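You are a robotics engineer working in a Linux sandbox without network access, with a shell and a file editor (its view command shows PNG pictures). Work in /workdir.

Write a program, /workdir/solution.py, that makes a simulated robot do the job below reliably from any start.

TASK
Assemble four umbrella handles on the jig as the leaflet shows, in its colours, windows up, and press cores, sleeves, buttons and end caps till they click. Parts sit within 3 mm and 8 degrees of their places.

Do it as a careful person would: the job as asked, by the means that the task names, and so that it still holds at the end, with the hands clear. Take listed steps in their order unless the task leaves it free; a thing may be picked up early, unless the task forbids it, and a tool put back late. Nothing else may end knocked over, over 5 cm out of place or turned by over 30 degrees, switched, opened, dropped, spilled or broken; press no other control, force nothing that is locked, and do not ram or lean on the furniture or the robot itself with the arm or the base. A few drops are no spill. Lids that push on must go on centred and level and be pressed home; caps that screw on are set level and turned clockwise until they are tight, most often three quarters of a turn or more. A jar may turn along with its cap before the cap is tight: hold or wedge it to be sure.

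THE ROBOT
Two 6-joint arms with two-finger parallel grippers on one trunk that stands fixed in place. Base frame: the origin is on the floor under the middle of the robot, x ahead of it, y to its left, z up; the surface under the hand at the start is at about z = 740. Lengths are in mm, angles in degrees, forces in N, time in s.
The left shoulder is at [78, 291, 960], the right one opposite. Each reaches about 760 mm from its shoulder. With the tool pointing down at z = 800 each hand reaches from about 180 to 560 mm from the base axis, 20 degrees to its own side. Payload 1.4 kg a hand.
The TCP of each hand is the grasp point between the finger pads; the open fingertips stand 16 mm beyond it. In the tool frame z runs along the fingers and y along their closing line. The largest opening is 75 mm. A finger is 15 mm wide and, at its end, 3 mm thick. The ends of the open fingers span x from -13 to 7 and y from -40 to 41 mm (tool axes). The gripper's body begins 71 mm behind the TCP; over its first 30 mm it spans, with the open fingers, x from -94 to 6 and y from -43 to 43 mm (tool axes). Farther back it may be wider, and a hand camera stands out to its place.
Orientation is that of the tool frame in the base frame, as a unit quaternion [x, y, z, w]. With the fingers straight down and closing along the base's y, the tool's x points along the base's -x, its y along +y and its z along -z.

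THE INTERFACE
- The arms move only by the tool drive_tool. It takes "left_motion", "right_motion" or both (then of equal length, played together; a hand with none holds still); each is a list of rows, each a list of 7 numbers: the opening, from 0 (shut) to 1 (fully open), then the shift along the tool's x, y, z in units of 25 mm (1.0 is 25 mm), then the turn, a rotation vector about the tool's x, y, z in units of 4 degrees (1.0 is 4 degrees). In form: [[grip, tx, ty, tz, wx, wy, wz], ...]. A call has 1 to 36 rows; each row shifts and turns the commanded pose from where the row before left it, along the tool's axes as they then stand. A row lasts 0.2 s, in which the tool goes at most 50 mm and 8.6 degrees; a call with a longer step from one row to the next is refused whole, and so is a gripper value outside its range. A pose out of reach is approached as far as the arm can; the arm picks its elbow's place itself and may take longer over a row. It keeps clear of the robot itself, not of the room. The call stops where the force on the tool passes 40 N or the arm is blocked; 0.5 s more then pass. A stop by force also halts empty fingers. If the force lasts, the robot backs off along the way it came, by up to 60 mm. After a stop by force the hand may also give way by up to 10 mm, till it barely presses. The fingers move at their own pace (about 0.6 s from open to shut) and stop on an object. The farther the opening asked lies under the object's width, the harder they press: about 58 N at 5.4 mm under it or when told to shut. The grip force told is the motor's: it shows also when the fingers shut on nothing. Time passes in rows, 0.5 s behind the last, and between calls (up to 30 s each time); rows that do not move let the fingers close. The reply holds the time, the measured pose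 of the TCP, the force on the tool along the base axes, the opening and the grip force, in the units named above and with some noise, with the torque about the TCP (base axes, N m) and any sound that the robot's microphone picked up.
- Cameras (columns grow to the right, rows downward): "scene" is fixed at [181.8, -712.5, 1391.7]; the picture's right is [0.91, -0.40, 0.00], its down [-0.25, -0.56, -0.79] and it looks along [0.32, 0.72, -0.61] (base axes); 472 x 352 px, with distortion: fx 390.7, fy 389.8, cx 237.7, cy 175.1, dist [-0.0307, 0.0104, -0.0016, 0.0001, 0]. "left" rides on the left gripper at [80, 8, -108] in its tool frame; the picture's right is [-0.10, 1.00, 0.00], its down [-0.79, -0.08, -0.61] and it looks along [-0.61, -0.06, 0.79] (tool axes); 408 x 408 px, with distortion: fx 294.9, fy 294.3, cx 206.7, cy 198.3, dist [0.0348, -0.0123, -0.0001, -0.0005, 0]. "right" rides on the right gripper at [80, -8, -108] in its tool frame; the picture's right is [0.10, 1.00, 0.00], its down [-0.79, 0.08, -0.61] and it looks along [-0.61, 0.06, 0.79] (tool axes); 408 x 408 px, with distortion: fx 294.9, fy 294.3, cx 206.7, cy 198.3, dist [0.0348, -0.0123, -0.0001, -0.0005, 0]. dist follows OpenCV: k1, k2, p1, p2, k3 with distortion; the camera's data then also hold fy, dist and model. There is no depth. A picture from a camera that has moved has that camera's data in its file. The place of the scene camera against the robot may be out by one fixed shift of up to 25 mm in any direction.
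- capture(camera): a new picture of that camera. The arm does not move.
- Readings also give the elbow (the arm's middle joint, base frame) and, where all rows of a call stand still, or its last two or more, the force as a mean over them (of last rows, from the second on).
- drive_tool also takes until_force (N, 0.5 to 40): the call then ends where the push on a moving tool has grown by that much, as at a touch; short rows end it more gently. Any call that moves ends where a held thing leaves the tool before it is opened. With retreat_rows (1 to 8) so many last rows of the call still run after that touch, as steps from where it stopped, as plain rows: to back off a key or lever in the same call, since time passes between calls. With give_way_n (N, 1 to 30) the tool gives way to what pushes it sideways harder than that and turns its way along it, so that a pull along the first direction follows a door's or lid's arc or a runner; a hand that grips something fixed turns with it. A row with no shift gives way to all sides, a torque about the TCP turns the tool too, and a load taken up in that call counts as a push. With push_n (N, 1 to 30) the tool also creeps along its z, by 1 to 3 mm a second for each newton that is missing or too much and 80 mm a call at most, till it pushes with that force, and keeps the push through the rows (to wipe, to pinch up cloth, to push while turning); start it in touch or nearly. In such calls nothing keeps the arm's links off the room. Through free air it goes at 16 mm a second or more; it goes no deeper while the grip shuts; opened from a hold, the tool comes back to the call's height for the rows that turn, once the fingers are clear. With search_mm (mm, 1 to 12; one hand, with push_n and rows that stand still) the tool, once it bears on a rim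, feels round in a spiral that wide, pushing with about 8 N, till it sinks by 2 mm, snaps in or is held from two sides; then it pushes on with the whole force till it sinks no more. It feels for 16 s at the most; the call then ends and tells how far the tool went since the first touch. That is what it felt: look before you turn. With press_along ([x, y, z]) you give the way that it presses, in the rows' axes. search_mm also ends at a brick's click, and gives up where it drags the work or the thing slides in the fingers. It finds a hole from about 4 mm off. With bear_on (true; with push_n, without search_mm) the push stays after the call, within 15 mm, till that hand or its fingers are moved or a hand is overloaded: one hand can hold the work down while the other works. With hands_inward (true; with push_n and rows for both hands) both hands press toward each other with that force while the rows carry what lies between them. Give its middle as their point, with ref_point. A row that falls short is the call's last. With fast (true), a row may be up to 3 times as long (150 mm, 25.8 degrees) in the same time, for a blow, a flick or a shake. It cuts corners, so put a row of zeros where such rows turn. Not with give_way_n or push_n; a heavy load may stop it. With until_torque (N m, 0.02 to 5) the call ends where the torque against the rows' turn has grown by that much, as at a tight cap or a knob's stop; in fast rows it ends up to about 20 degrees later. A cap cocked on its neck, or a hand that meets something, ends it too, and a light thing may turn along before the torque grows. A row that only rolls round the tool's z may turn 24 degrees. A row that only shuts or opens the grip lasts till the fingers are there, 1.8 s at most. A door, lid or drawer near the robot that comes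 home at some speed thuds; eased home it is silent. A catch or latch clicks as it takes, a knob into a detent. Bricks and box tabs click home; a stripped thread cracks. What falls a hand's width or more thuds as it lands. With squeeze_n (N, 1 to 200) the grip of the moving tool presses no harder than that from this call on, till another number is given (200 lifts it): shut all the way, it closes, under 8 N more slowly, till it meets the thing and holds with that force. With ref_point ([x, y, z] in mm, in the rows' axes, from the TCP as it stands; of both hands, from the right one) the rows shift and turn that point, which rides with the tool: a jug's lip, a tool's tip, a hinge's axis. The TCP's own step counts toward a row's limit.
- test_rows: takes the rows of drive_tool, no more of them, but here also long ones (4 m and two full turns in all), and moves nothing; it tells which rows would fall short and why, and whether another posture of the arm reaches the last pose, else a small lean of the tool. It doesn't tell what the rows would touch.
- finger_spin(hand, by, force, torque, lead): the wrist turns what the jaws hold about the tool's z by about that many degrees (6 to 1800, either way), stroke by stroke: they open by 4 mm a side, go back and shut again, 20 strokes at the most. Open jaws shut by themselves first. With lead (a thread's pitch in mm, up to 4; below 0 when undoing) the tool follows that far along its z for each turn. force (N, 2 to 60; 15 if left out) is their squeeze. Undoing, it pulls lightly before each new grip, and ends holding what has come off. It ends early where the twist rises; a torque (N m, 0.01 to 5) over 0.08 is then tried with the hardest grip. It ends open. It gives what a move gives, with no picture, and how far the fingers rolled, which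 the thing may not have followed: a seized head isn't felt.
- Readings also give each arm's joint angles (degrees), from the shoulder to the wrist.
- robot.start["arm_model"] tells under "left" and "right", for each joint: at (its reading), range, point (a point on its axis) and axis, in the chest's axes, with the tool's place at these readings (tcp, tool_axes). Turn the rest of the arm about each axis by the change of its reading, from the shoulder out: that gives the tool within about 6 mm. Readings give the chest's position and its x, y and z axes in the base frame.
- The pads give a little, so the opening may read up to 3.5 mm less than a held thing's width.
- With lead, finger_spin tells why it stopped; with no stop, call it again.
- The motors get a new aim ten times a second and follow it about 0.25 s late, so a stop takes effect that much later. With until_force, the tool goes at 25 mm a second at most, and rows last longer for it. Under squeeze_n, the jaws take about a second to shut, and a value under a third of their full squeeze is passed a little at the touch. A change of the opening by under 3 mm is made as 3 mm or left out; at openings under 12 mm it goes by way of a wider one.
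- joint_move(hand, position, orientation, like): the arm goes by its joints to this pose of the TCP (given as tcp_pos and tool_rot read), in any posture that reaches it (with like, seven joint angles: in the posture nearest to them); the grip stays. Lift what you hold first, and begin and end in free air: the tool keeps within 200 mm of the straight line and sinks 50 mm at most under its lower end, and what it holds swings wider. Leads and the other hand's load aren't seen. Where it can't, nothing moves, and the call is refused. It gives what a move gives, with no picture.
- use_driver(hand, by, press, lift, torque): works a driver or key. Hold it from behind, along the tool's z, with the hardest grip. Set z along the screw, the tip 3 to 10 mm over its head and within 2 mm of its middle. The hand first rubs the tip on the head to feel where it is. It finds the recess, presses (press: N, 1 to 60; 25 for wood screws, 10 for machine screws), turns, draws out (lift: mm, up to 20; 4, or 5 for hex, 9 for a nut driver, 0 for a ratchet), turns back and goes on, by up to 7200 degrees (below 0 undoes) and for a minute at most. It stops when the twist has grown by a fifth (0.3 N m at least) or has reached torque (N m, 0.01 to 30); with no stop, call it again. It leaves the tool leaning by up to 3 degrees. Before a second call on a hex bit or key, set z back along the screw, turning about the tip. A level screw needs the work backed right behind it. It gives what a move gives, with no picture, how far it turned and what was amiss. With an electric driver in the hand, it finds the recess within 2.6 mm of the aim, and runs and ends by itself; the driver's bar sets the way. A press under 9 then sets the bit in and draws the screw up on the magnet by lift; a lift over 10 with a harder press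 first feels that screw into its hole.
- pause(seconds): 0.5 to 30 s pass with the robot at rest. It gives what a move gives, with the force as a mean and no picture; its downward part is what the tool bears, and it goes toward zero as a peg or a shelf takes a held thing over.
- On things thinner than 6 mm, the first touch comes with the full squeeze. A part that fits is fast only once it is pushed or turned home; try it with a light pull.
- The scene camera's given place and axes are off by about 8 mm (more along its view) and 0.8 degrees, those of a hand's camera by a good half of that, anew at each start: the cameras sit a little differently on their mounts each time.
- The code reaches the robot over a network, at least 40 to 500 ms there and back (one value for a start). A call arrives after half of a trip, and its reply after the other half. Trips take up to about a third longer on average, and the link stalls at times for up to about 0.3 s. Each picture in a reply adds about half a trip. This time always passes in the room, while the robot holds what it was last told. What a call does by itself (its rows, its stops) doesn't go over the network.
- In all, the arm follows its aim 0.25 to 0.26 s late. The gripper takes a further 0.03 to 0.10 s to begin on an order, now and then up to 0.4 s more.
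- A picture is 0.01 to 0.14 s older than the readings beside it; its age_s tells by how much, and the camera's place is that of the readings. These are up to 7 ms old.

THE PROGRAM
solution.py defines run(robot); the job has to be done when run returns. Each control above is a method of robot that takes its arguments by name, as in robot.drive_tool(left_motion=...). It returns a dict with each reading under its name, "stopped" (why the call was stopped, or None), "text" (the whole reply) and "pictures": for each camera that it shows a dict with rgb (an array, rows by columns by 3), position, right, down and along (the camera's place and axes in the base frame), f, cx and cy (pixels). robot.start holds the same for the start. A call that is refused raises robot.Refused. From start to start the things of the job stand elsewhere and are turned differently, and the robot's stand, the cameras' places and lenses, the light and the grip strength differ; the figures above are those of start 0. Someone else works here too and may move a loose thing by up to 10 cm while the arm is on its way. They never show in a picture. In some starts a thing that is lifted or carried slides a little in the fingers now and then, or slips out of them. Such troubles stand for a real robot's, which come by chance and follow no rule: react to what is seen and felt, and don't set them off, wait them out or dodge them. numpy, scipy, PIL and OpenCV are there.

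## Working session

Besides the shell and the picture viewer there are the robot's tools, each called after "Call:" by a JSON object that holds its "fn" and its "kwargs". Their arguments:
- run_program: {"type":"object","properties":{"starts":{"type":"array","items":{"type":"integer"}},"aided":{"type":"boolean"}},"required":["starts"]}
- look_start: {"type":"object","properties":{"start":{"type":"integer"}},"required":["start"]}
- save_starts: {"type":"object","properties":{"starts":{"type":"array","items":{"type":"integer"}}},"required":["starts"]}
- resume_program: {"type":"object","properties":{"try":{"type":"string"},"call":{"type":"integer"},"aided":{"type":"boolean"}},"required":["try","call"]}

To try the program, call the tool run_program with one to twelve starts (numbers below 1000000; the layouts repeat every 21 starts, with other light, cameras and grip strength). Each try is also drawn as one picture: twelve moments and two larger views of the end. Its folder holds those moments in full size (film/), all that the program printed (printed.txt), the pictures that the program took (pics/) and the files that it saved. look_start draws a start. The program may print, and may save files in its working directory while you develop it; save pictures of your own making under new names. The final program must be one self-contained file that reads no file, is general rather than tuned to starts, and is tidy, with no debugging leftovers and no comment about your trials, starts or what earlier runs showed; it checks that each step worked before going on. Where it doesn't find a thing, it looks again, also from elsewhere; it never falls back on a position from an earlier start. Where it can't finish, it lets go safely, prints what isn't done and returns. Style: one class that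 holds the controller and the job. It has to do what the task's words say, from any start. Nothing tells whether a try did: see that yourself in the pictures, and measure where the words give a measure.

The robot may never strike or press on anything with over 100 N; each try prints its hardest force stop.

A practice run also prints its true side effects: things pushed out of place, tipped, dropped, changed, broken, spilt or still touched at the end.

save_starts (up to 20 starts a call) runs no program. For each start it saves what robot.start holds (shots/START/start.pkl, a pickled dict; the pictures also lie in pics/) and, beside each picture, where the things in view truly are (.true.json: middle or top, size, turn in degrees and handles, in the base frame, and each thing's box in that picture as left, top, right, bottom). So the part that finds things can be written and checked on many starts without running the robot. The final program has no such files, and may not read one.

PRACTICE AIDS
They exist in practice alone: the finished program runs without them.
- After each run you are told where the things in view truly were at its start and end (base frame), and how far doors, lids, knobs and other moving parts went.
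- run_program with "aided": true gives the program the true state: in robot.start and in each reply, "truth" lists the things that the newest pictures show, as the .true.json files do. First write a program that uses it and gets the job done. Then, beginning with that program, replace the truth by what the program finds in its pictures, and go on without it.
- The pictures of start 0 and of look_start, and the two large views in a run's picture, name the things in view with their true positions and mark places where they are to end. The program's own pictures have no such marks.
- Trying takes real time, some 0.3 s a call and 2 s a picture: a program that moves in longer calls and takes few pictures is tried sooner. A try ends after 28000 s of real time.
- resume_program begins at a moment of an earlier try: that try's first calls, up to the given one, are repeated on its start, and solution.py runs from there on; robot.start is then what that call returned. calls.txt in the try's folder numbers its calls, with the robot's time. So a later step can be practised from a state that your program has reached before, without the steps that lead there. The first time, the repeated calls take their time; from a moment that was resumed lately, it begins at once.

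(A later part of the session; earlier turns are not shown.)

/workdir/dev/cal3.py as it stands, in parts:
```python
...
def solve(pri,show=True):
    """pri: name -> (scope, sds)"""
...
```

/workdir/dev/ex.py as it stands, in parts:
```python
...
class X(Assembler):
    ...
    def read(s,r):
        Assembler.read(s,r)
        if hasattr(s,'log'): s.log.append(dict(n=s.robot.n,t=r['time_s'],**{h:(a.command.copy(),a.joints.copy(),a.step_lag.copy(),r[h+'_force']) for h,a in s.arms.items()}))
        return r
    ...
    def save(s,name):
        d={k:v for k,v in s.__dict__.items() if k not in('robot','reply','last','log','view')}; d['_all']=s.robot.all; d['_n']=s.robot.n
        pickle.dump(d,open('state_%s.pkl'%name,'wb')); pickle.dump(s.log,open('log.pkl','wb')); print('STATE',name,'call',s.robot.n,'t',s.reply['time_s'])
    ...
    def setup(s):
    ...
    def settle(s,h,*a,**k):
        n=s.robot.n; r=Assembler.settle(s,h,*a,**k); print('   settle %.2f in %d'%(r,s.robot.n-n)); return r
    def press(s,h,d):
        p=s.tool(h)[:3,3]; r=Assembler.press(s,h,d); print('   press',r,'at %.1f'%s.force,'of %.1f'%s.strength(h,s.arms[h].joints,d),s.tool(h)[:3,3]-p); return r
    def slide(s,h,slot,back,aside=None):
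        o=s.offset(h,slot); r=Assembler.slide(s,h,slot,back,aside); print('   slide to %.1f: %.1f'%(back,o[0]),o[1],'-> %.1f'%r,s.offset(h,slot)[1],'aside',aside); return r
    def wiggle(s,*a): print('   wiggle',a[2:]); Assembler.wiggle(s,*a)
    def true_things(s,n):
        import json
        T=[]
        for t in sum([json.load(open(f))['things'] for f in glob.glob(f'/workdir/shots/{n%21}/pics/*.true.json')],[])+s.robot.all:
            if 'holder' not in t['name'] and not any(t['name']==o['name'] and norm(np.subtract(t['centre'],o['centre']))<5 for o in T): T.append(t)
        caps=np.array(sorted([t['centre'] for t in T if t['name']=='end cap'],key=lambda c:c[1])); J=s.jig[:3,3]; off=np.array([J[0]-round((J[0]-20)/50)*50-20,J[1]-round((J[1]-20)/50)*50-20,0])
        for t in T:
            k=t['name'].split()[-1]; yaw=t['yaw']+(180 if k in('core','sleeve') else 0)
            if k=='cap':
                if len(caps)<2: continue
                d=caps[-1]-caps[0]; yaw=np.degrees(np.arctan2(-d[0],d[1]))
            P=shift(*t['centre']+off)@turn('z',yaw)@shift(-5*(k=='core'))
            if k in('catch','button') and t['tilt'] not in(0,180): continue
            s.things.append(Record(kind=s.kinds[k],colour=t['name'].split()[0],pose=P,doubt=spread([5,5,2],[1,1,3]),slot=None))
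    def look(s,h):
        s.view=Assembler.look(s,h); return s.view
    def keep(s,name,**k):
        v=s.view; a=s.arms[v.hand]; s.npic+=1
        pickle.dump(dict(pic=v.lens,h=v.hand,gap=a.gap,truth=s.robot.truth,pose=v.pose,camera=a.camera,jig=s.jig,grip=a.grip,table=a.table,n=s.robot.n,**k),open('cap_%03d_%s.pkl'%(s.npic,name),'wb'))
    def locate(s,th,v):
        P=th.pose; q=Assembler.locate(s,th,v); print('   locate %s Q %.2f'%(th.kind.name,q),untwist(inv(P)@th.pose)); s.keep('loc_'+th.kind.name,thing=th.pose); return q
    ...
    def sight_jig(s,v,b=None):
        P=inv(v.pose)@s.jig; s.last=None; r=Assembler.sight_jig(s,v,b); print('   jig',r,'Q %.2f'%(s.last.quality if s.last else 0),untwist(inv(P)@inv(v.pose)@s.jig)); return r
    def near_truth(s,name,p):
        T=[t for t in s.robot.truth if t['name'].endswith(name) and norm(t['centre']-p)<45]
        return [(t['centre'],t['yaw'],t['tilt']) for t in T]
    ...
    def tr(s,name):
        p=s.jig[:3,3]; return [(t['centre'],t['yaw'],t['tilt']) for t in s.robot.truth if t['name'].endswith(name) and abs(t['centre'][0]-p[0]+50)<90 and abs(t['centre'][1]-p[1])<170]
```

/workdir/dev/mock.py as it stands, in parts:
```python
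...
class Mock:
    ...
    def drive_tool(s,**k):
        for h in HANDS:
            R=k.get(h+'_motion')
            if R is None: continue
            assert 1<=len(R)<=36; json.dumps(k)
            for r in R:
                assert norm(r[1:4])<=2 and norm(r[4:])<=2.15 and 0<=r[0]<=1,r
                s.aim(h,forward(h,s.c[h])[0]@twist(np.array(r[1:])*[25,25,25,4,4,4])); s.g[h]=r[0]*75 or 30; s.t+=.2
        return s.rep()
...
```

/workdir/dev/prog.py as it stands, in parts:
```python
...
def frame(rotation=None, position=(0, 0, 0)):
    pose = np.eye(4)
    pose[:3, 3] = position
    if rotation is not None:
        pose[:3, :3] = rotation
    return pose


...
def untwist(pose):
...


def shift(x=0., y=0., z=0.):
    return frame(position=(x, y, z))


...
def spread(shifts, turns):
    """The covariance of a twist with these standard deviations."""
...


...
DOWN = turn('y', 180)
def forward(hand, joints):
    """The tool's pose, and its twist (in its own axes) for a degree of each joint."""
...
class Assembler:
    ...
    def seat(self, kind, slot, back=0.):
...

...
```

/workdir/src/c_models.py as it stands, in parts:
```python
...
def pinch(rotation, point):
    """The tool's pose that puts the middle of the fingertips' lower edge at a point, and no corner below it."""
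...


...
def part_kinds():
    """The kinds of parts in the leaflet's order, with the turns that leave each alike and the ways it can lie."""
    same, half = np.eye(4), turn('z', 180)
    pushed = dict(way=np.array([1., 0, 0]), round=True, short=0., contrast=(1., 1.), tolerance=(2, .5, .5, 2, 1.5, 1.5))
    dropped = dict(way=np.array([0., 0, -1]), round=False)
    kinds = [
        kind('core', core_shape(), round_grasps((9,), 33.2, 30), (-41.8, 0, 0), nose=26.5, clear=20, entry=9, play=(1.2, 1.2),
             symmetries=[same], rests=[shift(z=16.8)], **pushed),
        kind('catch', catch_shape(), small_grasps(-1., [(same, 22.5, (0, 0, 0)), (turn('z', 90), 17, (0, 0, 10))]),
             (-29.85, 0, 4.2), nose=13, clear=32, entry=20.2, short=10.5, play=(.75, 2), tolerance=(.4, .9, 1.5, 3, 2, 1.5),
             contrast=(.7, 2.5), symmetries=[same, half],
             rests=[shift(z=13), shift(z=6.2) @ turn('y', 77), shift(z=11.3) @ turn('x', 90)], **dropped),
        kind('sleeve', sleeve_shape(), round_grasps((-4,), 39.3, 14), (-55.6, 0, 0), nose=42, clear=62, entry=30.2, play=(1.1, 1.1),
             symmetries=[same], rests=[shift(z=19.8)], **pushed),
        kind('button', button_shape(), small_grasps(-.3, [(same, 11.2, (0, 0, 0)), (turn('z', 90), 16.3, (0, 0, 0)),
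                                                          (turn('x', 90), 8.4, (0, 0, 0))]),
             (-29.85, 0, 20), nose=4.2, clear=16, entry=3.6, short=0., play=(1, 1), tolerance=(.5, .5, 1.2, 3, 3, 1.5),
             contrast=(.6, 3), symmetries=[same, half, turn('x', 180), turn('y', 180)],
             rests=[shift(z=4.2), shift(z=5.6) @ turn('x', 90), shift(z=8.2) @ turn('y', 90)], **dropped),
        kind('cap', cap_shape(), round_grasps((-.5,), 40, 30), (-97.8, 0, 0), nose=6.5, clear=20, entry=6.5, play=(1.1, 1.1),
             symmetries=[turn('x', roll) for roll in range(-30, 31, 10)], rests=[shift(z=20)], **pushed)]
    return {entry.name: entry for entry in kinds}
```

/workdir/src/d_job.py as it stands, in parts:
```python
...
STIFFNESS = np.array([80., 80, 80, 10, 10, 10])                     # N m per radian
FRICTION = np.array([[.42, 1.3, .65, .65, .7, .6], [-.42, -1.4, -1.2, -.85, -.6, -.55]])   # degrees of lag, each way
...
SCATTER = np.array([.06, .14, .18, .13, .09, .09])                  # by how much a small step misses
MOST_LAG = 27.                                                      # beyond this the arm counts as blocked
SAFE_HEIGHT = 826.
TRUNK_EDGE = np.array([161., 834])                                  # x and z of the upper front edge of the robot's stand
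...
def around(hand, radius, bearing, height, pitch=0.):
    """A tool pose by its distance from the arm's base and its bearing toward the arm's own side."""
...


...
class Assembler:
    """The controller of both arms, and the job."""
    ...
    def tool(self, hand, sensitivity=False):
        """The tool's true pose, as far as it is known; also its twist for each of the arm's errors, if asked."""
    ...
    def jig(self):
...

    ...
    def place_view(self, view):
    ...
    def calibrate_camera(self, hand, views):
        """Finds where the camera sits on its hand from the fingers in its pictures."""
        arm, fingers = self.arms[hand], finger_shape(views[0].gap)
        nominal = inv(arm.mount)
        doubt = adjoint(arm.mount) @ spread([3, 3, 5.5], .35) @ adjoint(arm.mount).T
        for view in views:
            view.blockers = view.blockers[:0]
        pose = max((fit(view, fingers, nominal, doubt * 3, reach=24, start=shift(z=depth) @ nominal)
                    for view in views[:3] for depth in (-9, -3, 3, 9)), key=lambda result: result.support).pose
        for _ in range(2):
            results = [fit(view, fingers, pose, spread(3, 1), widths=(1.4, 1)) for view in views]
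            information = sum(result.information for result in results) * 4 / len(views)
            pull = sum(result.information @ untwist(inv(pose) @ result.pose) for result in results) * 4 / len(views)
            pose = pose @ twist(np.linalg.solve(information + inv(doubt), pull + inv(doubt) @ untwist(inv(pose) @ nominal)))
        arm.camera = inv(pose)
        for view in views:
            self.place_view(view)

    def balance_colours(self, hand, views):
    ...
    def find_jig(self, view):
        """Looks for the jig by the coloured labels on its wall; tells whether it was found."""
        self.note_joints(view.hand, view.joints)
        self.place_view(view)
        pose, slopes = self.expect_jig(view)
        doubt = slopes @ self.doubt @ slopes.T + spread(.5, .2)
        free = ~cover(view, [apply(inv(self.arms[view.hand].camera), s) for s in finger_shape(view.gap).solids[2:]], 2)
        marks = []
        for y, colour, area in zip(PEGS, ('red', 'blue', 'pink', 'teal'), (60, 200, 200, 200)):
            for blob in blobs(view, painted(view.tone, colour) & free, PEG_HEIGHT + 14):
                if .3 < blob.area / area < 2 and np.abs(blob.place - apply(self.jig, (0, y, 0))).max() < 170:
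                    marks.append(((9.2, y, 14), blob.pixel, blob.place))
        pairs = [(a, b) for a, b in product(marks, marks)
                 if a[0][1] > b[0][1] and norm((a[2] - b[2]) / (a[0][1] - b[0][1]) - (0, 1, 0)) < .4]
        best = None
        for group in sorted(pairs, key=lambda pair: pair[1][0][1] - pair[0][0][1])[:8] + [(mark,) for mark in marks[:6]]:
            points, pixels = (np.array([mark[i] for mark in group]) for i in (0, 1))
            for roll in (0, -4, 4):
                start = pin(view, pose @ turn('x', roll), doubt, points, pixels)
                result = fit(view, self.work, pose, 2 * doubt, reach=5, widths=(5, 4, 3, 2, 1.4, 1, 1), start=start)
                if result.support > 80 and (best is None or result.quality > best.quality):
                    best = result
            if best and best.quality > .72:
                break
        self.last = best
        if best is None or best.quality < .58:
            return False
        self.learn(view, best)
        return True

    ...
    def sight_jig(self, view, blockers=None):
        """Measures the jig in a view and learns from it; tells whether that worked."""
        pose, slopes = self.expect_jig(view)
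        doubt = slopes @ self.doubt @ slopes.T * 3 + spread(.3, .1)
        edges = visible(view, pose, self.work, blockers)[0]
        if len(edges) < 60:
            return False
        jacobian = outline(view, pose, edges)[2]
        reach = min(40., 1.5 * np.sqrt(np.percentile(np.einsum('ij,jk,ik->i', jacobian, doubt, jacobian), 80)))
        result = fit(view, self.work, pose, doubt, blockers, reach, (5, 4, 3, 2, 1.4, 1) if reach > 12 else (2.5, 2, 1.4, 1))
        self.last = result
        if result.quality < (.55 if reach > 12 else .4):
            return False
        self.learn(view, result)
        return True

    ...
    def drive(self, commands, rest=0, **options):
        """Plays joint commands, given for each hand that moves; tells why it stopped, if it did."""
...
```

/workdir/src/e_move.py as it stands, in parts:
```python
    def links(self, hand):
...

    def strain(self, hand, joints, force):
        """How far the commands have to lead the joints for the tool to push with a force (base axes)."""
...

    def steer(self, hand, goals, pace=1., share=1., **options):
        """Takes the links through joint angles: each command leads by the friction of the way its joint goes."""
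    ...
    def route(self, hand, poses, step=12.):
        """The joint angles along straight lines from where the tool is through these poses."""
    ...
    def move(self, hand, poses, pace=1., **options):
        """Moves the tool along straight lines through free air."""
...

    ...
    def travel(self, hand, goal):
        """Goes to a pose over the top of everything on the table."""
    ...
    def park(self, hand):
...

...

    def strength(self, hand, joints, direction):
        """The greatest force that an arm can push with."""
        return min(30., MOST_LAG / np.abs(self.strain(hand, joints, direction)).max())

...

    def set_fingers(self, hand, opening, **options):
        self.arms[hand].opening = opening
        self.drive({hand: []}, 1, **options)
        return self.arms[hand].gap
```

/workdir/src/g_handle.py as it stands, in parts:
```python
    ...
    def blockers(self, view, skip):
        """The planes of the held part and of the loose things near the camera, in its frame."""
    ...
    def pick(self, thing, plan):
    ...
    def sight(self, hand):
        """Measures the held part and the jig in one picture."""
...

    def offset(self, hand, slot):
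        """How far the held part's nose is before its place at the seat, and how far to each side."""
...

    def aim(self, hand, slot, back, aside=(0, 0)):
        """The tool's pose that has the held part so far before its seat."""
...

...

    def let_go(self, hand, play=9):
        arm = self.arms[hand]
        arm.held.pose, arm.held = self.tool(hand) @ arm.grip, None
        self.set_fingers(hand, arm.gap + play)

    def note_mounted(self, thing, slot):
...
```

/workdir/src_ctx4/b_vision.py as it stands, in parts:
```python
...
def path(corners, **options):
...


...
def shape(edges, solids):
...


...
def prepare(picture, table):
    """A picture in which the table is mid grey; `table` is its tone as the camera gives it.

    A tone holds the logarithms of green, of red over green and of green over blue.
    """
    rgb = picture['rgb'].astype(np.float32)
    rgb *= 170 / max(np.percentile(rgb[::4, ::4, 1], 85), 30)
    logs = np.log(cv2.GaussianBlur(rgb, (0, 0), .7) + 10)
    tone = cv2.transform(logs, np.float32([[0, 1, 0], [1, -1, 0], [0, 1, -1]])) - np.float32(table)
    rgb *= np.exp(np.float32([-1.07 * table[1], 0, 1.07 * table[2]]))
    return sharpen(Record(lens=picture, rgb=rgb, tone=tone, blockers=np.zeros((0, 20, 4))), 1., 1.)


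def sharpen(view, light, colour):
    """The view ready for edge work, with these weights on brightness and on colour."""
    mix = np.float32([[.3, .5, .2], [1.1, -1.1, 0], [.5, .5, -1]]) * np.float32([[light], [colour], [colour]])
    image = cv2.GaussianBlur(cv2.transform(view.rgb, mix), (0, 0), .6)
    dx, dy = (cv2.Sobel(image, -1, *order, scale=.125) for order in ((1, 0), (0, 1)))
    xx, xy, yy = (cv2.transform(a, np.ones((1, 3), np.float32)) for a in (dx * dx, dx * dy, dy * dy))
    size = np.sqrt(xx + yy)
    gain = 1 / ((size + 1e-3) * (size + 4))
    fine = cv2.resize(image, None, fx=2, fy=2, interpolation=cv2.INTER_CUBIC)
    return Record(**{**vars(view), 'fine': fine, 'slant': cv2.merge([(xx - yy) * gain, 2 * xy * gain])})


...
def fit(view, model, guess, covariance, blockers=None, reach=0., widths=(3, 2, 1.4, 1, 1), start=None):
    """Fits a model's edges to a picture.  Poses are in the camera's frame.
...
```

```bash
cd /workdir && python - <<'E'
p='src/b_vision.py'; s=open(p).read()
s=s.replace("return sharpen(Record(lens=picture, rgb=rgb, tone=tone, blockers=np.zeros((0, 20, 4))), 1., 1.)","return Record(lens=picture, rgb=rgb, tone=tone, blockers=np.zeros((0, 20, 4)))")
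s=s.replace("def sharpen(view, light, colour):","def sharpen(view, light=1., colour=1.):")
open(p,'w').write(s)
p='src/d_job.py'; s=open(p).read()
s=s.replace('''        for view in views:
            view.blockers = view.blockers[:0]
        pose = max(''','''        views = [sharpen(prepare(view.lens, arm.table)) for view in views]
        pose = max(''')
s=s.replace('''        arm.camera = inv(pose)
        for view in views:
            self.place_view(view)
''','''        arm.camera = inv(pose)
''')
s=s.replace("        best = None\n        for group in","        best, sharp = None, sharpen(view)\n        for group in").replace("result = fit(view, self.work, pose, 2 * doubt","result = fit(sharp, self.work, pose, 2 * doubt")
s=s.replace("result = fit(view, self.work, pose, doubt, blockers, reach,","result = fit(sharpen(view), self.work, pose, doubt, blockers, reach,")
s=s.replace("MOST_LAG = 27. ","MOST_LAG = 27.5")
open(p,'w').write(s)

p='src/e_move.py'; s=open(p).read()
a=s.index('    def strength'); b=s.index('    def set_fingers')
s=s[:a]+'''    def strongest(self, hand, joints, axes, slant):
        """The greatest push along the first of three axes, if it may slant by so much to spare the wrist."""
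        angles = np.radians(np.arange(0, 360, 15))
        ways = np.c_[np.ones(len(angles)), slant * np.sin(angles), slant * np.cos(angles)] @ axes
        forces = np.array([way * MOST_LAG / np.abs(self.strain(hand, joints, way)).max() for way in ways])
        force = forces[np.argmax(forces @ axes[0])]
        return force * min(1, MOST_FORCE / norm(force))

    def neutral(self, hand):
        """The command that holds the arm where it is, with no push."""
        return self.links(hand) + FRICTION.mean(0)

    def nudge(self, hand, axes, along, across):
        """Pushes lightly along the first of three axes while a side force goes round, so that an edge slips in."""
        joints = self.arms[hand].joints
        pose, jacobian = forward(hand, joints)
        steps = np.linalg.solve(jacobian, np.r_[axes[0] @ pose[:3, :3], 0, 0, 0])
        command = self.neutral(hand) + np.clip(steps / .05, -.8, .8) * (FRICTION[0] - FRICTION.mean(0)) * (STIFFNESS > 50)
        forces = [(along, across * np.sin(a), across * np.cos(a)) for a in np.radians(np.arange(0, 361, 45))] + [(along, 0, 0)]
        self.drive({hand: [(command + self.strain(hand, joints, force @ axes), .5) for force in forces]})

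    def press(self, hand, axes):
        """Pushes ever harder along the first of three axes till the part clicks; tells whether it did."""
        joints, start, command, clicks = self.arms[hand].joints, self.tool(hand), self.neutral(hand), self.clicks
        straight, *slanted = (self.strongest(hand, joints, axes, slant) for slant in (0, .1, .2, .3, .4))
        for force in [straight * size / norm(straight) for size in np.r_[3, np.arange(6, norm(straight), 2)]] + [straight] + slanted:
            stop = self.drive({hand: [(command + self.strain(hand, joints, force), .6)]})
            self.force = axes @ force
            if stop or self.clicks > clicks or norm(self.tool(hand)[:3, 3] - start[:3, 3]) > 10:
                break
        self.drive({hand: [(self.neutral(hand), 1.)]})
        return self.clicks > clicks

'''+s[b:]
open(p,'w').write(s)
s=open('src/d_job.py').read()
s=s.replace("SAFE_HEIGHT = 826.","MOST_FORCE = 35.\nSAFE_HEIGHT = 826.")
open('src/d_job.py','w').write(s)

p='src/g_handle.py'; s=open(p).read()
a=s.index('    def slide'); b=s.index('    def let_go')
s=s[:a]+'''    def axes(self, kind):
        """The way a kind of part goes in, and the two directions across it."""
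        return np.array([kind.way, *np.eye(3)[kind.way == 0]]) @ self.jig[:3, :3].T

    def slide(self, hand, slot, goal):
        """Moves the tool slowly toward a pose; gives how far before its seat the held part then is."""
        if self.steer(hand, self.route(hand, [goal], 4), .1):
            raise RuntimeError('the arm met something on its way')
        return self.offset(hand, slot)[0]

    def enter(self, hand, slot):
        """Feels the held part into its mate, each time where that is likeliest after the misses so far."""
        arm = self.arms[hand]
        kind, axes = arm.held.kind, self.axes(arm.held.kind)
        grid = np.array(list(product(np.arange(-4, 4.1, .25), repeat=2)))
        belief = (1 + ((grid - kind.aside) ** 2).sum(1) / 2) ** -2.5

        def passes(aside):
            return 1 / (1 + (norm((grid - aside[..., None, :]) / kind.play, axis=-1) / .9) ** 6)

        nose, inside = shift(*kind.way * kind.nose), kind.entry - min(3.2, .6 * kind.entry)
        for attempt in range(16):
            aside = grid[np.argmax(passes(grid) @ belief)]
            self.move(hand, [self.aim(hand, slot, kind.entry + 3, aside)], .2)
            for _ in range(1 + (attempt == 0)):
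                if attempt % 3 == 0:
                    self.sight(hand)
                self.settle(hand, self.aim(hand, slot, kind.entry + 2, aside) @ arm.grip @ nose, kind.tolerance, arm.grip @ nose, 3)
            back, before = self.offset(hand, slot)
            if self.slide(hand, slot, shift(*axes[0] * (back - kind.entry + 5)) @ self.tool(hand)) < inside:
                return aside
            after = self.offset(hand, slot)[1]
            self.nudge(hand, axes, 2.2, 1.3)
            if self.offset(hand, slot)[0] < inside:
                return aside
            belief *= np.prod(1 - .55 * passes(np.array([(before + after) / 2, after, self.offset(hand, slot)[1]])), axis=0)
        raise RuntimeError('the %s does not go in' % kind.name)

    def advance(self, hand, slot, aside):
        """Slides the held part on as far as it goes; gives how far before its seat it then is."""
        kind, left, stalls = self.arms[hand].held.kind, self.offset(hand, slot)[0], 0
        while left > kind.short + 2.5 and stalls < 4:
            before = left
            left = self.slide(hand, slot, self.aim(hand, slot, max(left - 8, kind.short - 2), aside))
            if left > max(before - 2, kind.short + 2.5):
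                self.nudge(hand, self.axes(kind), 2.5 + .5 * stalls, 1.5 + 1.5 * stalls)
                left = self.offset(hand, slot)[0]
            stalls += left > before - 1.5
        return left

'''+s[b:]
open(p,'w').write(s)
p='src/c_models.py'; s=open(p).read()
s=s.replace("dropped = dict(way=np.array([0., 0, -1]), round=False)","dropped = dict(way=np.array([0., 0, -1]), round=False, aside=(0, 0))")
s=s.replace("entry=9, play=(1.2, 1.2),","entry=9, play=(1.2, 1.2),\n             aside=(0, .5),").replace("entry=30.2, play=(1.1, 1.1),","entry=30.2, play=(1.2, 1.2),\n             aside=(0, 1),").replace("entry=6.5, play=(1.1, 1.1),","entry=6.5, play=(1.1, 1.1),\n             aside=(0, .75),")
open(p,'w').write(s)

p='dev/ex.py'; s=open(p).read()
a=s.index('    def press'); b=s.index('    def true_things')
s=s[:a]+'''    def press(s,h,d):
        p=s.tool(h)[:3,3]; r=Assembler.press(s,h,d); print('   press',r,'at',s.force,'of %.1f'%norm(s.strongest(h,s.arms[h].joints,d,0)),s.tool(h)[:3,3]-p); return r
    def off(s,h):
        o=s.offset(h,s.slot); a=s.arms[h]; return '%.1f (%.1f %.1f) r%s'%(o[0],*o[1],np.round(untwist(inv(s.jig)@s.tool(h)@a.grip)[3:],1))
    def slide(s,h,slot,goal):
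        o=s.off(h); r=Assembler.slide(s,h,slot,goal); print('   slide',o,'->',s.off(h)); return r
    def nudge(s,h,*a): Assembler.nudge(s,h,*a); print('   nudge',a[1:],s.off(h) if s.arms[h].held else '')
'''+s[b:]
open(p,'w').write(s)
E
python build.py
cat > solution.py <<'E'
import sys;sys.path.insert(0,'/workdir/dev')
from ex import *
import traceback
def one(s,name,slot):
    kind=s.kinds[name]; T=np.array([s.seat(kind,slot,kind.short)]); s.slot=slot
    while True:
        P=[(s.plan(th,T,final=True),th) for th in s.things if th.kind is kind and th.slot is None]; P=[p for p in P if p[0]]
        if not P: print('NO PLAN',name,slot); return False
        plan,th=min(P,key=lambda p:p[0].cost+(norm(p[1].pose[:2,3]-s.jig[:2,3])>110)); h=plan.hand; a=s.arms[h]
        print('==',name,slot,h,'cost %.1f'%plan.cost,untwist(plan.grasp@DOWN),th.pose[:3,3],'call',s.robot.n)
        s.park('left' if h=='right' else 'right')
        s.pick(th,plan); p=s.seat(kind,slot)[:3,3]; tr=lambda:s.near_truth(name,p)
        if abs(a.gap-plan.width+1.2)<2: break
        print('MISSED',a.gap); a.held=None; s.things=[t for t in s.things if t is not th]
    s.travel(h,shift(z=12)@s.aim(h,slot,kind.clear)); s.sight(h)
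    if kind.round: s.move(h,[s.aim(h,slot,kind.clear)],.3)
    s.move(h,[s.aim(h,slot,kind.entry+9)],.25); s.sight(h); s.save('%s%d'%(name,slot))
    c=s.clicks; aside=s.enter(h,slot); print('  entered',aside); left=s.advance(h,slot,aside); ok=True
    if name!='catch': ok=s.clicks>c or s.press(h,s.axes(kind))
    s.look(h); s.keep('in_'+name); print('  in',ok,s.off(h),tr())
    s.let_go(h); s.look(h); s.keep('open_'+name); print('  open',tr())
    a.opening=min(75,a.opening+8*kind.round); s.move(h,[shift(z=30)@s.tool(h)],.3); v=s.look(h); s.keep('after_'+name); s.sight_jig(v,kind.shape.planes@inv(inv(v.pose)@s.seat(kind,slot)))
    th.pose,th.doubt=s.seat(kind,slot),spread(1,4); s.locate(th,v); print('  after',tr())
    if name=='button' and not ok:
        s.set_fingers(h,0); R=frame(s.tool(h)[:3,:3]); at=lambda z:pinch(R,s.seat(kind,slot,z+4.2)[:3,3])
        s.move(h,[at(5)],.25); s.settle(h,at(4),(1,1,1.5,3,3,3)); s.move(h,[at(-1)],.1); print('  tip',s.tool(h)[:3,3]-at(0)[:3,3])
        ok=s.press(h,s.axes(kind));  print('  tip',s.tool(h)[:3,3]-at(0)[:3,3]); a.opening=50; s.move(h,[shift(z=35)@s.tool(h)],.3); s.look(h); s.keep('after_button'); print('  after',tr()); ok=True
    s.note_mounted(th,slot); return ok
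def run(robot):
    s=X(robot); s.setup(); s.true_things(int(os.getcwd().split('start')[-1]) if 'start' in os.getcwd() else 0); s.save('setup')
    try:
        for name in s.kinds:
            if name=='cap' and not any(t.kind.name=='cap' for t in s.things):
                s.travel('left',around('left',400,10,900)); s.look('left'); keep=s.things; s.things=[]; s.true_things(int(os.getcwd().split('start')[-1])); s.things=keep+[t for t in s.things if t.kind.name=='cap']
            if not one(s,name,2): break
    except RuntimeError: traceback.print_exc(file=sys.stdout)
    s.save('end')
E
/usr/bin/time -v python dev/mock.py 0 2>&1 | grep -E "mock|Maximum res|Error|Trace"; tail -8 tmp/mock/out.txt
```

```text
   press False at 6.0 of 23.6 [28.93 -4.38  4.9 ]
  in False (np.float64(-31.140612114464354), array([-3.71,  7.7 ])) []
  open []
   jig False Q 0.10 [ 0.  0.  0. -0. -0.  0.]
   locate core Q 0.02 [ 0.07 -1.01 -0.09  1.15 -0.8  -0.66]
  after []
STATE end call 89 t 100.80000000000048
mock time 100.80000000000048
```

```bash
cd /workdir && sed -i 's/s.g\[h\]=r\[0\]\*75 or 30/s.g[h]=r[0]*75 or 32/; s/; print(.mock time.,m.t)/; import resource; print("mock time",m.t,"MB",resource.getrusage(0).ru_maxrss\/\/1024)/' dev/mock.py && python dev/mock.py 0 2>&1 | tail -5; tail -12 tmp/mock/out.txt
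```

```text
   settle 1.13 in 3
   slide 11.9 (-0.0 0.9) r[-1.   0.7 -0.2] -> 4.0 (0.0 0.9) r[-1.   0.8 -0.2]
  entered [0.  0.5]
   slide 4.0 (0.0 0.9) r[-1.   0.8 -0.2] -> -2.0 (0.0 0.5) r[ 0.1 -0.  -0. ]
   press False at [3. 0. 0.] of 23.9 [10.64 -3.83  1.4 ]
  in False -13.2 (-3.6 3.0) r[-0.7 -2.7  0.3] []
  open []
   jig False Q 0.12 [-0.  0.  0. -0. -0. -0.]
   locate core Q 0.02 [-0.03  0.01 -0.08 -0.19 -0.39  1.06]
  after []
STATE end call 88 t 99.80000000000048
mock time 99.80000000000048 MB 277
```

Call:
{"fn": "run_program", "kwargs": {"starts": [10,13,5,6,16,18,2,4], "aided": true}}

```text
start 10: the program ran to its end; ended at 209 s after 194 calls; force stops 0; side effects: none; picture: runs/021_start10/film.png
truly, at the start (base frame, mm): beige catch middle [274.0, -112.0, 753.0], turned -23.0 degrees; beige catch middle [359.0, 10.0, 753.0], turned -170.0 degrees; beige catch middle [269.0, -12.0, 753.0], turned -131.0 degrees; sprung core middle [359.0, -147.0, 767.0], turned -180.0 degrees; sprung core middle [359.0, -209.0, 767.0], turned 180.0 degrees; sprung core middle [359.0, -271.0, 767.0], turned -180.0 degrees; sprung core middle [359.0, -333.0, 767.0], turned -180.0 degrees; black grip sleeve middle [307.0, 282.0, 770.0], turned 179.0 degrees; blue grip sleeve middle [309.0, 406.0, 770.0], turned 179.0 degrees; pink grip sleeve middle [308.0, 344.0, 770.0], turned 179.0 degrees; teal grip sleeve middle [307.0, 220.0, 770.0], turned 179.0 degrees; red button middle [450.0, -393.0, 744.0], turned 118.0 degrees; white button middle [409.0, -175.0, 744.0], turned 31.0 degrees; black button middle [556.0, -207.0, 744.0], turned 166.0 degrees; yellow button middle [306.0, -226.0, 744.0], turned -19.0 degrees; end cap middle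 [492.0, 382.0, 770.0], turned -176.0 degrees
truly, at the end (base frame, mm): beige catch middle [494.0, 30.0, 786.0], turned -179.0 degrees; sprung core middle [483.0, 30.0, 782.0], turned 94.0 degrees; sprung core middle [359.0, -209.0, 767.0], turned -180.0 degrees; sprung core middle [359.0, -271.0, 767.0], turned -180.0 degrees; sprung core middle [359.0, -333.0, 767.0], turned -180.0 degrees; black grip sleeve middle [456.0, 30.0, 778.0], turned -168.0 degrees; blue grip sleeve middle [309.0, 406.0, 770.0], turned 179.0 degrees; pink grip sleeve middle [308.0, 344.0, 770.0], turned 179.0 degrees; red button middle [450.0, -393.0, 744.0], turned 118.0 degrees; white button middle [409.0, -175.0, 744.0], turned 31.0 degrees; black button middle [556.0, -207.0, 744.0], turned 166.0 degrees; yellow button middle [306.0, -226.0, 744.0], turned -19.0 degrees; core holder middle [360.0, -240.0, 750.0], turned -90.0 degrees; leaflet middle [721.0, -9.0, 873.0], turned -81.0 degrees; ring holder middle [470.0, -240.0, 751.0], turned -90.0 degrees; sleeve holder middle [310.0, 313.0, 747.0], turned -91.0 degrees

start 13: the program ran to its end; ended at 276 s after 181 calls; force stops 0; side effects: none; picture: runs/021_start13/film.png
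truly, at the start (base frame, mm): beige catch middle [231.0, -44.0, 753.0], turned 32.0 degrees; beige catch middle [275.0, 136.0, 753.0], turned -75.0 degrees; beige catch middle [451.0, 58.0, 761.0], turned -86.0 degrees; beige catch middle [376.0, -72.0, 753.0], turned -36.0 degrees; sprung core middle [306.0, -176.0, 767.0], turned 178.0 degrees; sprung core middle [304.0, -238.0, 767.0], turned 178.0 degrees; sprung core middle [302.0, -300.0, 767.0], turned 178.0 degrees; sprung core middle [299.0, -362.0, 767.0], turned 178.0 degrees; black grip sleeve middle [258.0, 292.0, 770.0], turned 175.0 degrees; blue grip sleeve middle [268.0, 415.0, 770.0], turned 175.0 degrees; pink grip sleeve middle [263.0, 353.0, 770.0], turned 175.0 degrees; teal grip sleeve middle [253.0, 230.0, 770.0], turned 175.0 degrees; red button middle [293.0, -417.0, 744.0], turned -84.0 degrees; white button middle [281.0, -91.0, 744.0], turned -91.0 degrees; black button middle [516.0, -312.0, 744.0], turned -38.0 degrees; yellow button middle [446.0, 140.0, 752.0], turned -21.0 degrees
truly, at the end (base frame, mm): beige catch middle [231.0, -44.0, 753.0], turned 32.0 degrees; beige catch middle [444.0, 31.0, 786.0], turned -2.0 degrees; beige catch middle [449.0, 74.0, 754.0], turned -84.0 degrees; beige catch middle [376.0, -72.0, 753.0], turned -36.0 degrees; sprung core middle [433.0, 30.0, 782.0], turned 92.0 degrees; sprung core middle [304.0, -238.0, 767.0], turned 178.0 degrees; sprung core middle [302.0, -300.0, 767.0], turned 178.0 degrees; sprung core middle [299.0, -362.0, 767.0], turned 178.0 degrees; black grip sleeve middle [258.0, 292.0, 770.0], turned 177.0 degrees; blue grip sleeve middle [399.0, 29.0, 775.0], turned 175.0 degrees; teal grip sleeve middle [253.0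, 230.0, 770.0], turned 177.0 degrees; red button middle [293.0, -417.0, 744.0], turned -84.0 degrees; black button middle [516.0, -312.0, 744.0], turned -38.0 degrees; yellow button middle [446.0, 140.0, 752.0], turned -21.0 degrees; end cap middle [435.0, 446.0, 770.0], turned -120.0 degrees; core holder middle [304.0, -269.0, 750.0], turned -92.0 degrees

start 5: the program ran to its end; ended at 220 s after 190 calls; force stops 0; side effects: none; picture: runs/021_start5/film.png
truly, at the start (base frame, mm): beige catch middle [516.0, -522.0, 753.0], turned 135.0 degrees; beige catch middle [381.0, 54.0, 753.0], turned -46.0 degrees; beige catch middle [278.0, -174.0, 753.0], turned -102.0 degrees; beige catch middle [283.0, -345.0, 753.0], turned -145.0 degrees; sprung core middle [359.0, -197.0, 767.0], turned 180.0 degrees; sprung core middle [359.0, -259.0, 767.0], turned -180.0 degrees; sprung core middle [359.0, -321.0, 767.0], turned 180.0 degrees; sprung core middle [359.0, -383.0, 767.0], turned 180.0 degrees; black grip sleeve middle [346.0, 309.0, 770.0], turned 175.0 degrees; blue grip sleeve middle [356.0, 433.0, 770.0], turned 175.0 degrees; pink grip sleeve middle [351.0, 371.0, 770.0], turned 175.0 degrees; teal grip sleeve middle [341.0, 248.0, 770.0], turned 175.0 degrees; red button middle [477.0, -400.0, 754.0], turned -56.0 degrees; white button middle [320.0, -132.0, 744.0], turned -139.0 degrees; black button middle [256.0, -261.0, 744.0], turned -48.0 degrees; yellow button middle [566.0, -299.0, 744.0], turned -36.0 degrees
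truly, at the end (base frame, mm): beige catch middle [494.0, -19.0, 786.0], turned 179.0 degrees; beige catch middle [381.0, 54.0, 753.0], turned -46.0 degrees; beige catch middle [278.0, -174.0, 753.0], turned -102.0 degrees; beige catch middle [283.0, -345.0, 753.0], turned -145.0 degrees; sprung core middle [483.0, -20.0, 782.0], turned 91.0 degrees; sprung core middle [359.0, -259.0, 767.0], turned -180.0 degrees; sprung core middle [359.0, -321.0, 767.0], turned -180.0 degrees; sprung core middle [359.0, -383.0, 767.0], turned -180.0 degrees; black grip sleeve middle [446.0, -20.0, 769.0], turned 180.0 degrees; red button middle [477.0, -400.0, 754.0], turned -56.0 degrees; black button middle [256.0, -261.0, 744.0], turned -48.0 degrees; yellow button middle [566.0, -299.0, 744.0], turned -36.0 degrees; end cap middle [459.0, 416.0, 770.0], turned -137.0 degrees; end cap middle [469.0, 355.0, 770.0], turned -137.0 degrees; core holder middle [360.0, -290.0, 750.0], turned -90.0 degrees; leaflet middle [711.0, -25.0, 873.0], turned -90.0 degrees

start 6: the program ran to its end; ended at 254 s after 194 calls; force stops 0; side effects: none; picture: runs/021_start6/film.png
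truly, at the start (base frame, mm): beige catch middle [285.0, -432.0, 753.0], turned 160.0 degrees; beige catch middle [614.0, -215.0, 753.0], turned 101.0 degrees; beige catch middle [350.0, 148.0, 753.0], turned 65.0 degrees; beige catch middle [242.0, -58.0, 753.0], turned 148.0 degrees; sprung core middle [320.0, -139.0, 767.0], turned -180.0 degrees; sprung core middle [320.0, -201.0, 767.0], turned -180.0 degrees; sprung core middle [320.0, -263.0, 767.0], turned -180.0 degrees; sprung core middle [320.0, -325.0, 767.0], turned -180.0 degrees; black grip sleeve middle [266.0, 342.0, 770.0], turned 174.0 degrees; blue grip sleeve middle [278.0, 465.0, 770.0], turned 174.0 degrees; pink grip sleeve middle [272.0, 404.0, 770.0], turned 174.0 degrees; teal grip sleeve middle [260.0, 280.0, 770.0], turned 174.0 degrees; red button middle [214.0, -207.0, 744.0], turned -72.0 degrees; white button middle [225.0, -133.0, 744.0], turned 170.0 degrees; black button middle [260.0, -10.0, 744.0], turned 13.0 degrees; yellow button middle [256.0, -351.0, 744.0], turned -152.0 degrees
truly, at the end (base frame, mm): beige catch middle [285.0, -432.0, 753.0], turned 160.0 degrees; beige catch middle [614.0, -215.0, 753.0], turned 101.0 degrees; beige catch middle [444.0, 31.0, 786.0], turned -1.0 degrees; beige catch middle [242.0, -58.0, 753.0], turned 148.0 degrees; sprung core middle [433.0, 30.0, 782.0], turned 94.0 degrees; sprung core middle [320.0, -201.0, 767.0], turned -180.0 degrees; sprung core middle [320.0, -263.0, 767.0], turned -180.0 degrees; sprung core middle [320.0, -325.0, 767.0], turned -180.0 degrees; blue grip sleeve middle [418.0, 30.0, 782.0], turned -106.0 degrees; pink grip sleeve middle [272.0, 404.0, 770.0], turned 176.0 degrees; teal grip sleeve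 middle [260.0, 280.0, 770.0], turned 176.0 degrees; red button middle [214.0, -207.0, 744.0], turned -72.0 degrees; white button middle [225.0, -133.0, 744.0], turned 170.0 degrees; black button middle [260.0, -10.0, 744.0], turned 13.0 degrees; yellow button middle [256.0, -351.0, 744.0], turned -152.0 degrees; end cap middle [454.0, 493.0, 770.0], turned -159.0 degrees

start 16: the program ran to its end; ended at 249 s after 232 calls; force stops 0; side effects: none; picture: runs/021_start16/film.png
truly, at the start (base frame, mm): beige catch middle [256.0, -306.0, 753.0], turned -179.0 degrees; beige catch middle [351.0, 38.0, 753.0], turned -139.0 degrees; beige catch middle [653.0, -191.0, 753.0], turned -67.0 degrees; beige catch middle [486.0, 7.0, 761.0], turned 62.0 degrees; sprung core middle [366.0, -187.0, 767.0], turned 168.0 degrees; sprung core middle [353.0, -248.0, 767.0], turned 168.0 degrees; sprung core middle [340.0, -308.0, 767.0], turned 168.0 degrees; sprung core middle [327.0, -369.0, 767.0], turned 168.0 degrees; black grip sleeve middle [339.0, 281.0, 770.0], turned -165.0 degrees; blue grip sleeve middle [306.0, 401.0, 770.0], turned -165.0 degrees; pink grip sleeve middle [323.0, 341.0, 770.0], turned -165.0 degrees; teal grip sleeve middle [355.0, 221.0, 770.0], turned -165.0 degrees; white button middle [422.0, 2.0, 744.0], turned 103.0 degrees; black button middle [506.0, -428.0, 744.0], turned 103.0 degrees; yellow button middle [542.0, -162.0, 744.0], turned 27.0 degrees; end cap middle [566.0, 292.0, 770.0], turned -137.0 degrees
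truly, at the end (base frame, mm): beige catch middle [256.0, -306.0, 753.0], turned -179.0 degrees; beige catch middle [495.0, -20.0, 786.0], turned 180.0 degrees; beige catch middle [653.0, -191.0, 753.0], turned -67.0 degrees; beige catch middle [495.0, 20.0, 754.0], turned 62.0 degrees; sprung core middle [353.0, -247.0, 767.0], turned -11.0 degrees; sprung core middle [340.0, -308.0, 767.0], turned -11.0 degrees; sprung core middle [327.0, -369.0, 767.0], turned -11.0 degrees; black grip sleeve middle [468.0, -20.0, 782.0], turned 167.0 degrees; blue grip sleeve middle [306.0, 401.0, 770.0], turned -165.0 degrees; pink grip sleeve middle [323.0, 341.0, 770.0], turned -165.0 degrees; teal grip sleeve middle [355.0, 221.0, 770.0], turned -165.0 degrees; white button middle [422.0, 2.0, 744.0], turned 103.0 degrees; black button middle [494.0, -20.0, 803.0], turned 179.0 degrees; yellow button middle [542.0, -162.0, 744.0], turned 27.0 degrees; end cap middle [566.0, 292.0, 770.0], turned -137.0 degrees; end cap middle [544.0, 414.0, 770.0], turned -137.0 degrees

start 18: the program ran to its end; ended at 332 s after 292 calls; force stops 0; side effects: none; picture: runs/021_start18/film.png
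truly, at the start (base frame, mm): beige catch middle [374.0, -1.0, 753.0], turned -146.0 degrees; beige catch middle [504.0, 10.0, 761.0], turned 133.0 degrees; beige catch middle [345.0, 62.0, 753.0], turned 130.0 degrees; beige catch middle [368.0, -427.0, 753.0], turned 106.0 degrees; sprung core middle [359.0, -147.0, 767.0], turned 180.0 degrees; sprung core middle [359.0, -209.0, 767.0], turned -180.0 degrees; sprung core middle [359.0, -271.0, 767.0], turned 180.0 degrees; sprung core middle [359.0, -333.0, 767.0], turned 180.0 degrees; black grip sleeve middle [316.0, 285.0, 770.0], turned 179.0 degrees; blue grip sleeve middle [318.0, 409.0, 770.0], turned 179.0 degrees; pink grip sleeve middle [317.0, 347.0, 770.0], turned 179.0 degrees; teal grip sleeve middle [315.0, 223.0, 770.0], turned 179.0 degrees; red button middle [292.0, -285.0, 744.0], turned 146.0 degrees; white button middle [572.0, -374.0, 744.0], turned -33.0 degrees; black button middle [459.0, -317.0, 754.0], turned -12.0 degrees; yellow button middle [560.0, -65.0, 744.0], turned -11.0 degrees
truly, at the end (base frame, mm): beige catch middle [494.0, 31.0, 786.0], turned -180.0 degrees; beige catch middle [504.0, 7.0, 754.0], turned 115.0 degrees; beige catch middle [345.0, 62.0, 753.0], turned 130.0 degrees; beige catch middle [368.0, -427.0, 753.0], turned 106.0 degrees; sprung core middle [483.0, 30.0, 782.0], turned 91.0 degrees; sprung core middle [359.0, -209.0, 767.0], turned 180.0 degrees; sprung core middle [359.0, -271.0, 767.0], turned 180.0 degrees; sprung core middle [359.0, -333.0, 767.0], turned 180.0 degrees; black grip sleeve middle [316.0, 285.0, 770.0], turned -179.0 degrees; blue grip sleeve middle [468.0, 30.0, 782.0], turned -124.0 degrees; pink grip sleeve middle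 [317.0, 347.0, 770.0], turned -179.0 degrees; teal grip sleeve middle [315.0, 223.0, 770.0], turned -179.0 degrees; red button middle [292.0, -285.0, 744.0], turned 146.0 degrees; white button middle [519.0, 36.0, 798.0], turned -3.0 degrees; black button middle [459.0, -317.0, 754.0], turned -12.0 degrees; yellow button middle [560.0, -65.0, 744.0], turned -11.0 degrees

start 2: the program ran to its end; ended at 403 s after 296 calls; force stops 0; side effects: none; picture: runs/021_start2/film.png
truly, at the start (base frame, mm): beige catch middle [322.0, 145.0, 753.0], turned 174.0 degrees; beige catch middle [459.0, 314.0, 753.0], turned -30.0 degrees; beige catch middle [357.0, -399.0, 753.0], turned -108.0 degrees; beige catch middle [276.0, -138.0, 753.0], turned 50.0 degrees; sprung core middle [359.0, -97.0, 767.0], turned 180.0 degrees; sprung core middle [359.0, -159.0, 767.0], turned -180.0 degrees; sprung core middle [359.0, -221.0, 767.0], turned 180.0 degrees; sprung core middle [359.0, -283.0, 767.0], turned 180.0 degrees; black grip sleeve middle [356.0, 423.0, 770.0], turned -173.0 degrees; blue grip sleeve middle [340.0, 546.0, 770.0], turned -173.0 degrees; pink grip sleeve middle [348.0, 484.0, 770.0], turned -173.0 degrees; teal grip sleeve middle [364.0, 362.0, 770.0], turned -173.0 degrees; red button middle [455.0, -147.0, 748.0], turned -66.0 degrees; white button middle [425.0, -346.0, 744.0], turned 71.0 degrees; black button middle [310.0, -46.0, 744.0], turned -22.0 degrees; yellow button middle [275.0, -289.0, 744.0], turned 82.0 degrees
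truly, at the end (base frame, mm): beige catch middle [494.0, 79.0, 786.0], turned -179.0 degrees; beige catch middle [459.0, 314.0, 753.0], turned -30.0 degrees; beige catch middle [357.0, -399.0, 753.0], turned -108.0 degrees; beige catch middle [276.0, -138.0, 753.0], turned 50.0 degrees; sprung core middle [359.0, -159.0, 767.0], turned -180.0 degrees; sprung core middle [359.0, -221.0, 767.0], turned -180.0 degrees; sprung core middle [359.0, -283.0, 767.0], turned -180.0 degrees; black grip sleeve middle [468.0, 80.0, 782.0], turned 141.0 degrees; blue grip sleeve middle [340.0, 546.0, 770.0], turned -173.0 degrees; pink grip sleeve middle [348.0, 484.0, 770.0], turned -173.0 degrees; teal grip sleeve middle [364.0, 362.0, 770.0], turned -173.0 degrees; white button middle [425.0, -346.0, 744.0], turned 71.0 degrees; black button middle [492.0, 81.0, 805.0], turned -6.0 degrees; yellow button middle [275.0, -289.0, 744.0], turned 82.0 degrees; end cap middle [576.0, 391.0, 770.0], turned -121.0 degrees; end cap middle [545.0, 511.0, 770.0], turned -132.0 degrees

start 4: the program ran to its end; ended at 216 s after 198 calls; force stops 0; side effects: none; picture: runs/021_start4/film.png
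truly, at the start (base frame, mm): beige catch middle [548.0, -164.0, 753.0], turned 136.0 degrees; beige catch middle [387.0, 60.0, 753.0], turned 89.0 degrees; beige catch middle [381.0, 100.0, 753.0], turned -85.0 degrees; beige catch middle [417.0, -142.0, 753.0], turned -119.0 degrees; sprung core middle [319.0, -155.0, 767.0], turned 175.0 degrees; sprung core middle [314.0, -217.0, 767.0], turned 175.0 degrees; sprung core middle [309.0, -278.0, 767.0], turned 175.0 degrees; sprung core middle [304.0, -340.0, 767.0], turned 175.0 degrees; black grip sleeve middle [344.0, 269.0, 770.0], turned -165.0 degrees; blue grip sleeve middle [312.0, 389.0, 770.0], turned -165.0 degrees; pink grip sleeve middle [328.0, 329.0, 770.0], turned -165.0 degrees; teal grip sleeve middle [360.0, 209.0, 770.0], turned -165.0 degrees; red button middle [525.0, -363.0, 746.0], turned -176.0 degrees; white button middle [288.0, -401.0, 744.0], turned 178.0 degrees; black button middle [512.0, -63.0, 752.0], turned -27.0 degrees; yellow button middle [460.0, -263.0, 754.0], turned 58.0 degrees
truly, at the end (base frame, mm): beige catch middle [494.0, -20.0, 786.0], turned 180.0 degrees; beige catch middle [387.0, 60.0, 753.0], turned 89.0 degrees; beige catch middle [381.0, 100.0, 753.0], turned -85.0 degrees; beige catch middle [417.0, -142.0, 753.0], turned -119.0 degrees; sprung core middle [483.0, -20.0, 782.0], turned 91.0 degrees; sprung core middle [314.0, -217.0, 767.0], turned 175.0 degrees; sprung core middle [309.0, -278.0, 767.0], turned 175.0 degrees; sprung core middle [304.0, -340.0, 767.0], turned 175.0 degrees; black grip sleeve middle [468.0, -20.0, 782.0], turned -105.0 degrees; blue grip sleeve middle [312.0, 389.0, 770.0], turned -165.0 degrees; pink grip sleeve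 middle [328.0, 329.0, 770.0], turned -165.0 degrees; teal grip sleeve middle [360.0, 209.0, 770.0], turned -165.0 degrees; red button middle [525.0, -363.0, 746.0], turned -176.0 degrees; white button middle [288.0, -401.0, 744.0], turned 178.0 degrees; black button middle [512.0, -63.0, 752.0], turned -27.0 degrees; yellow button middle [468.0, -263.0, 754.0], turned 55.0 degrees
```

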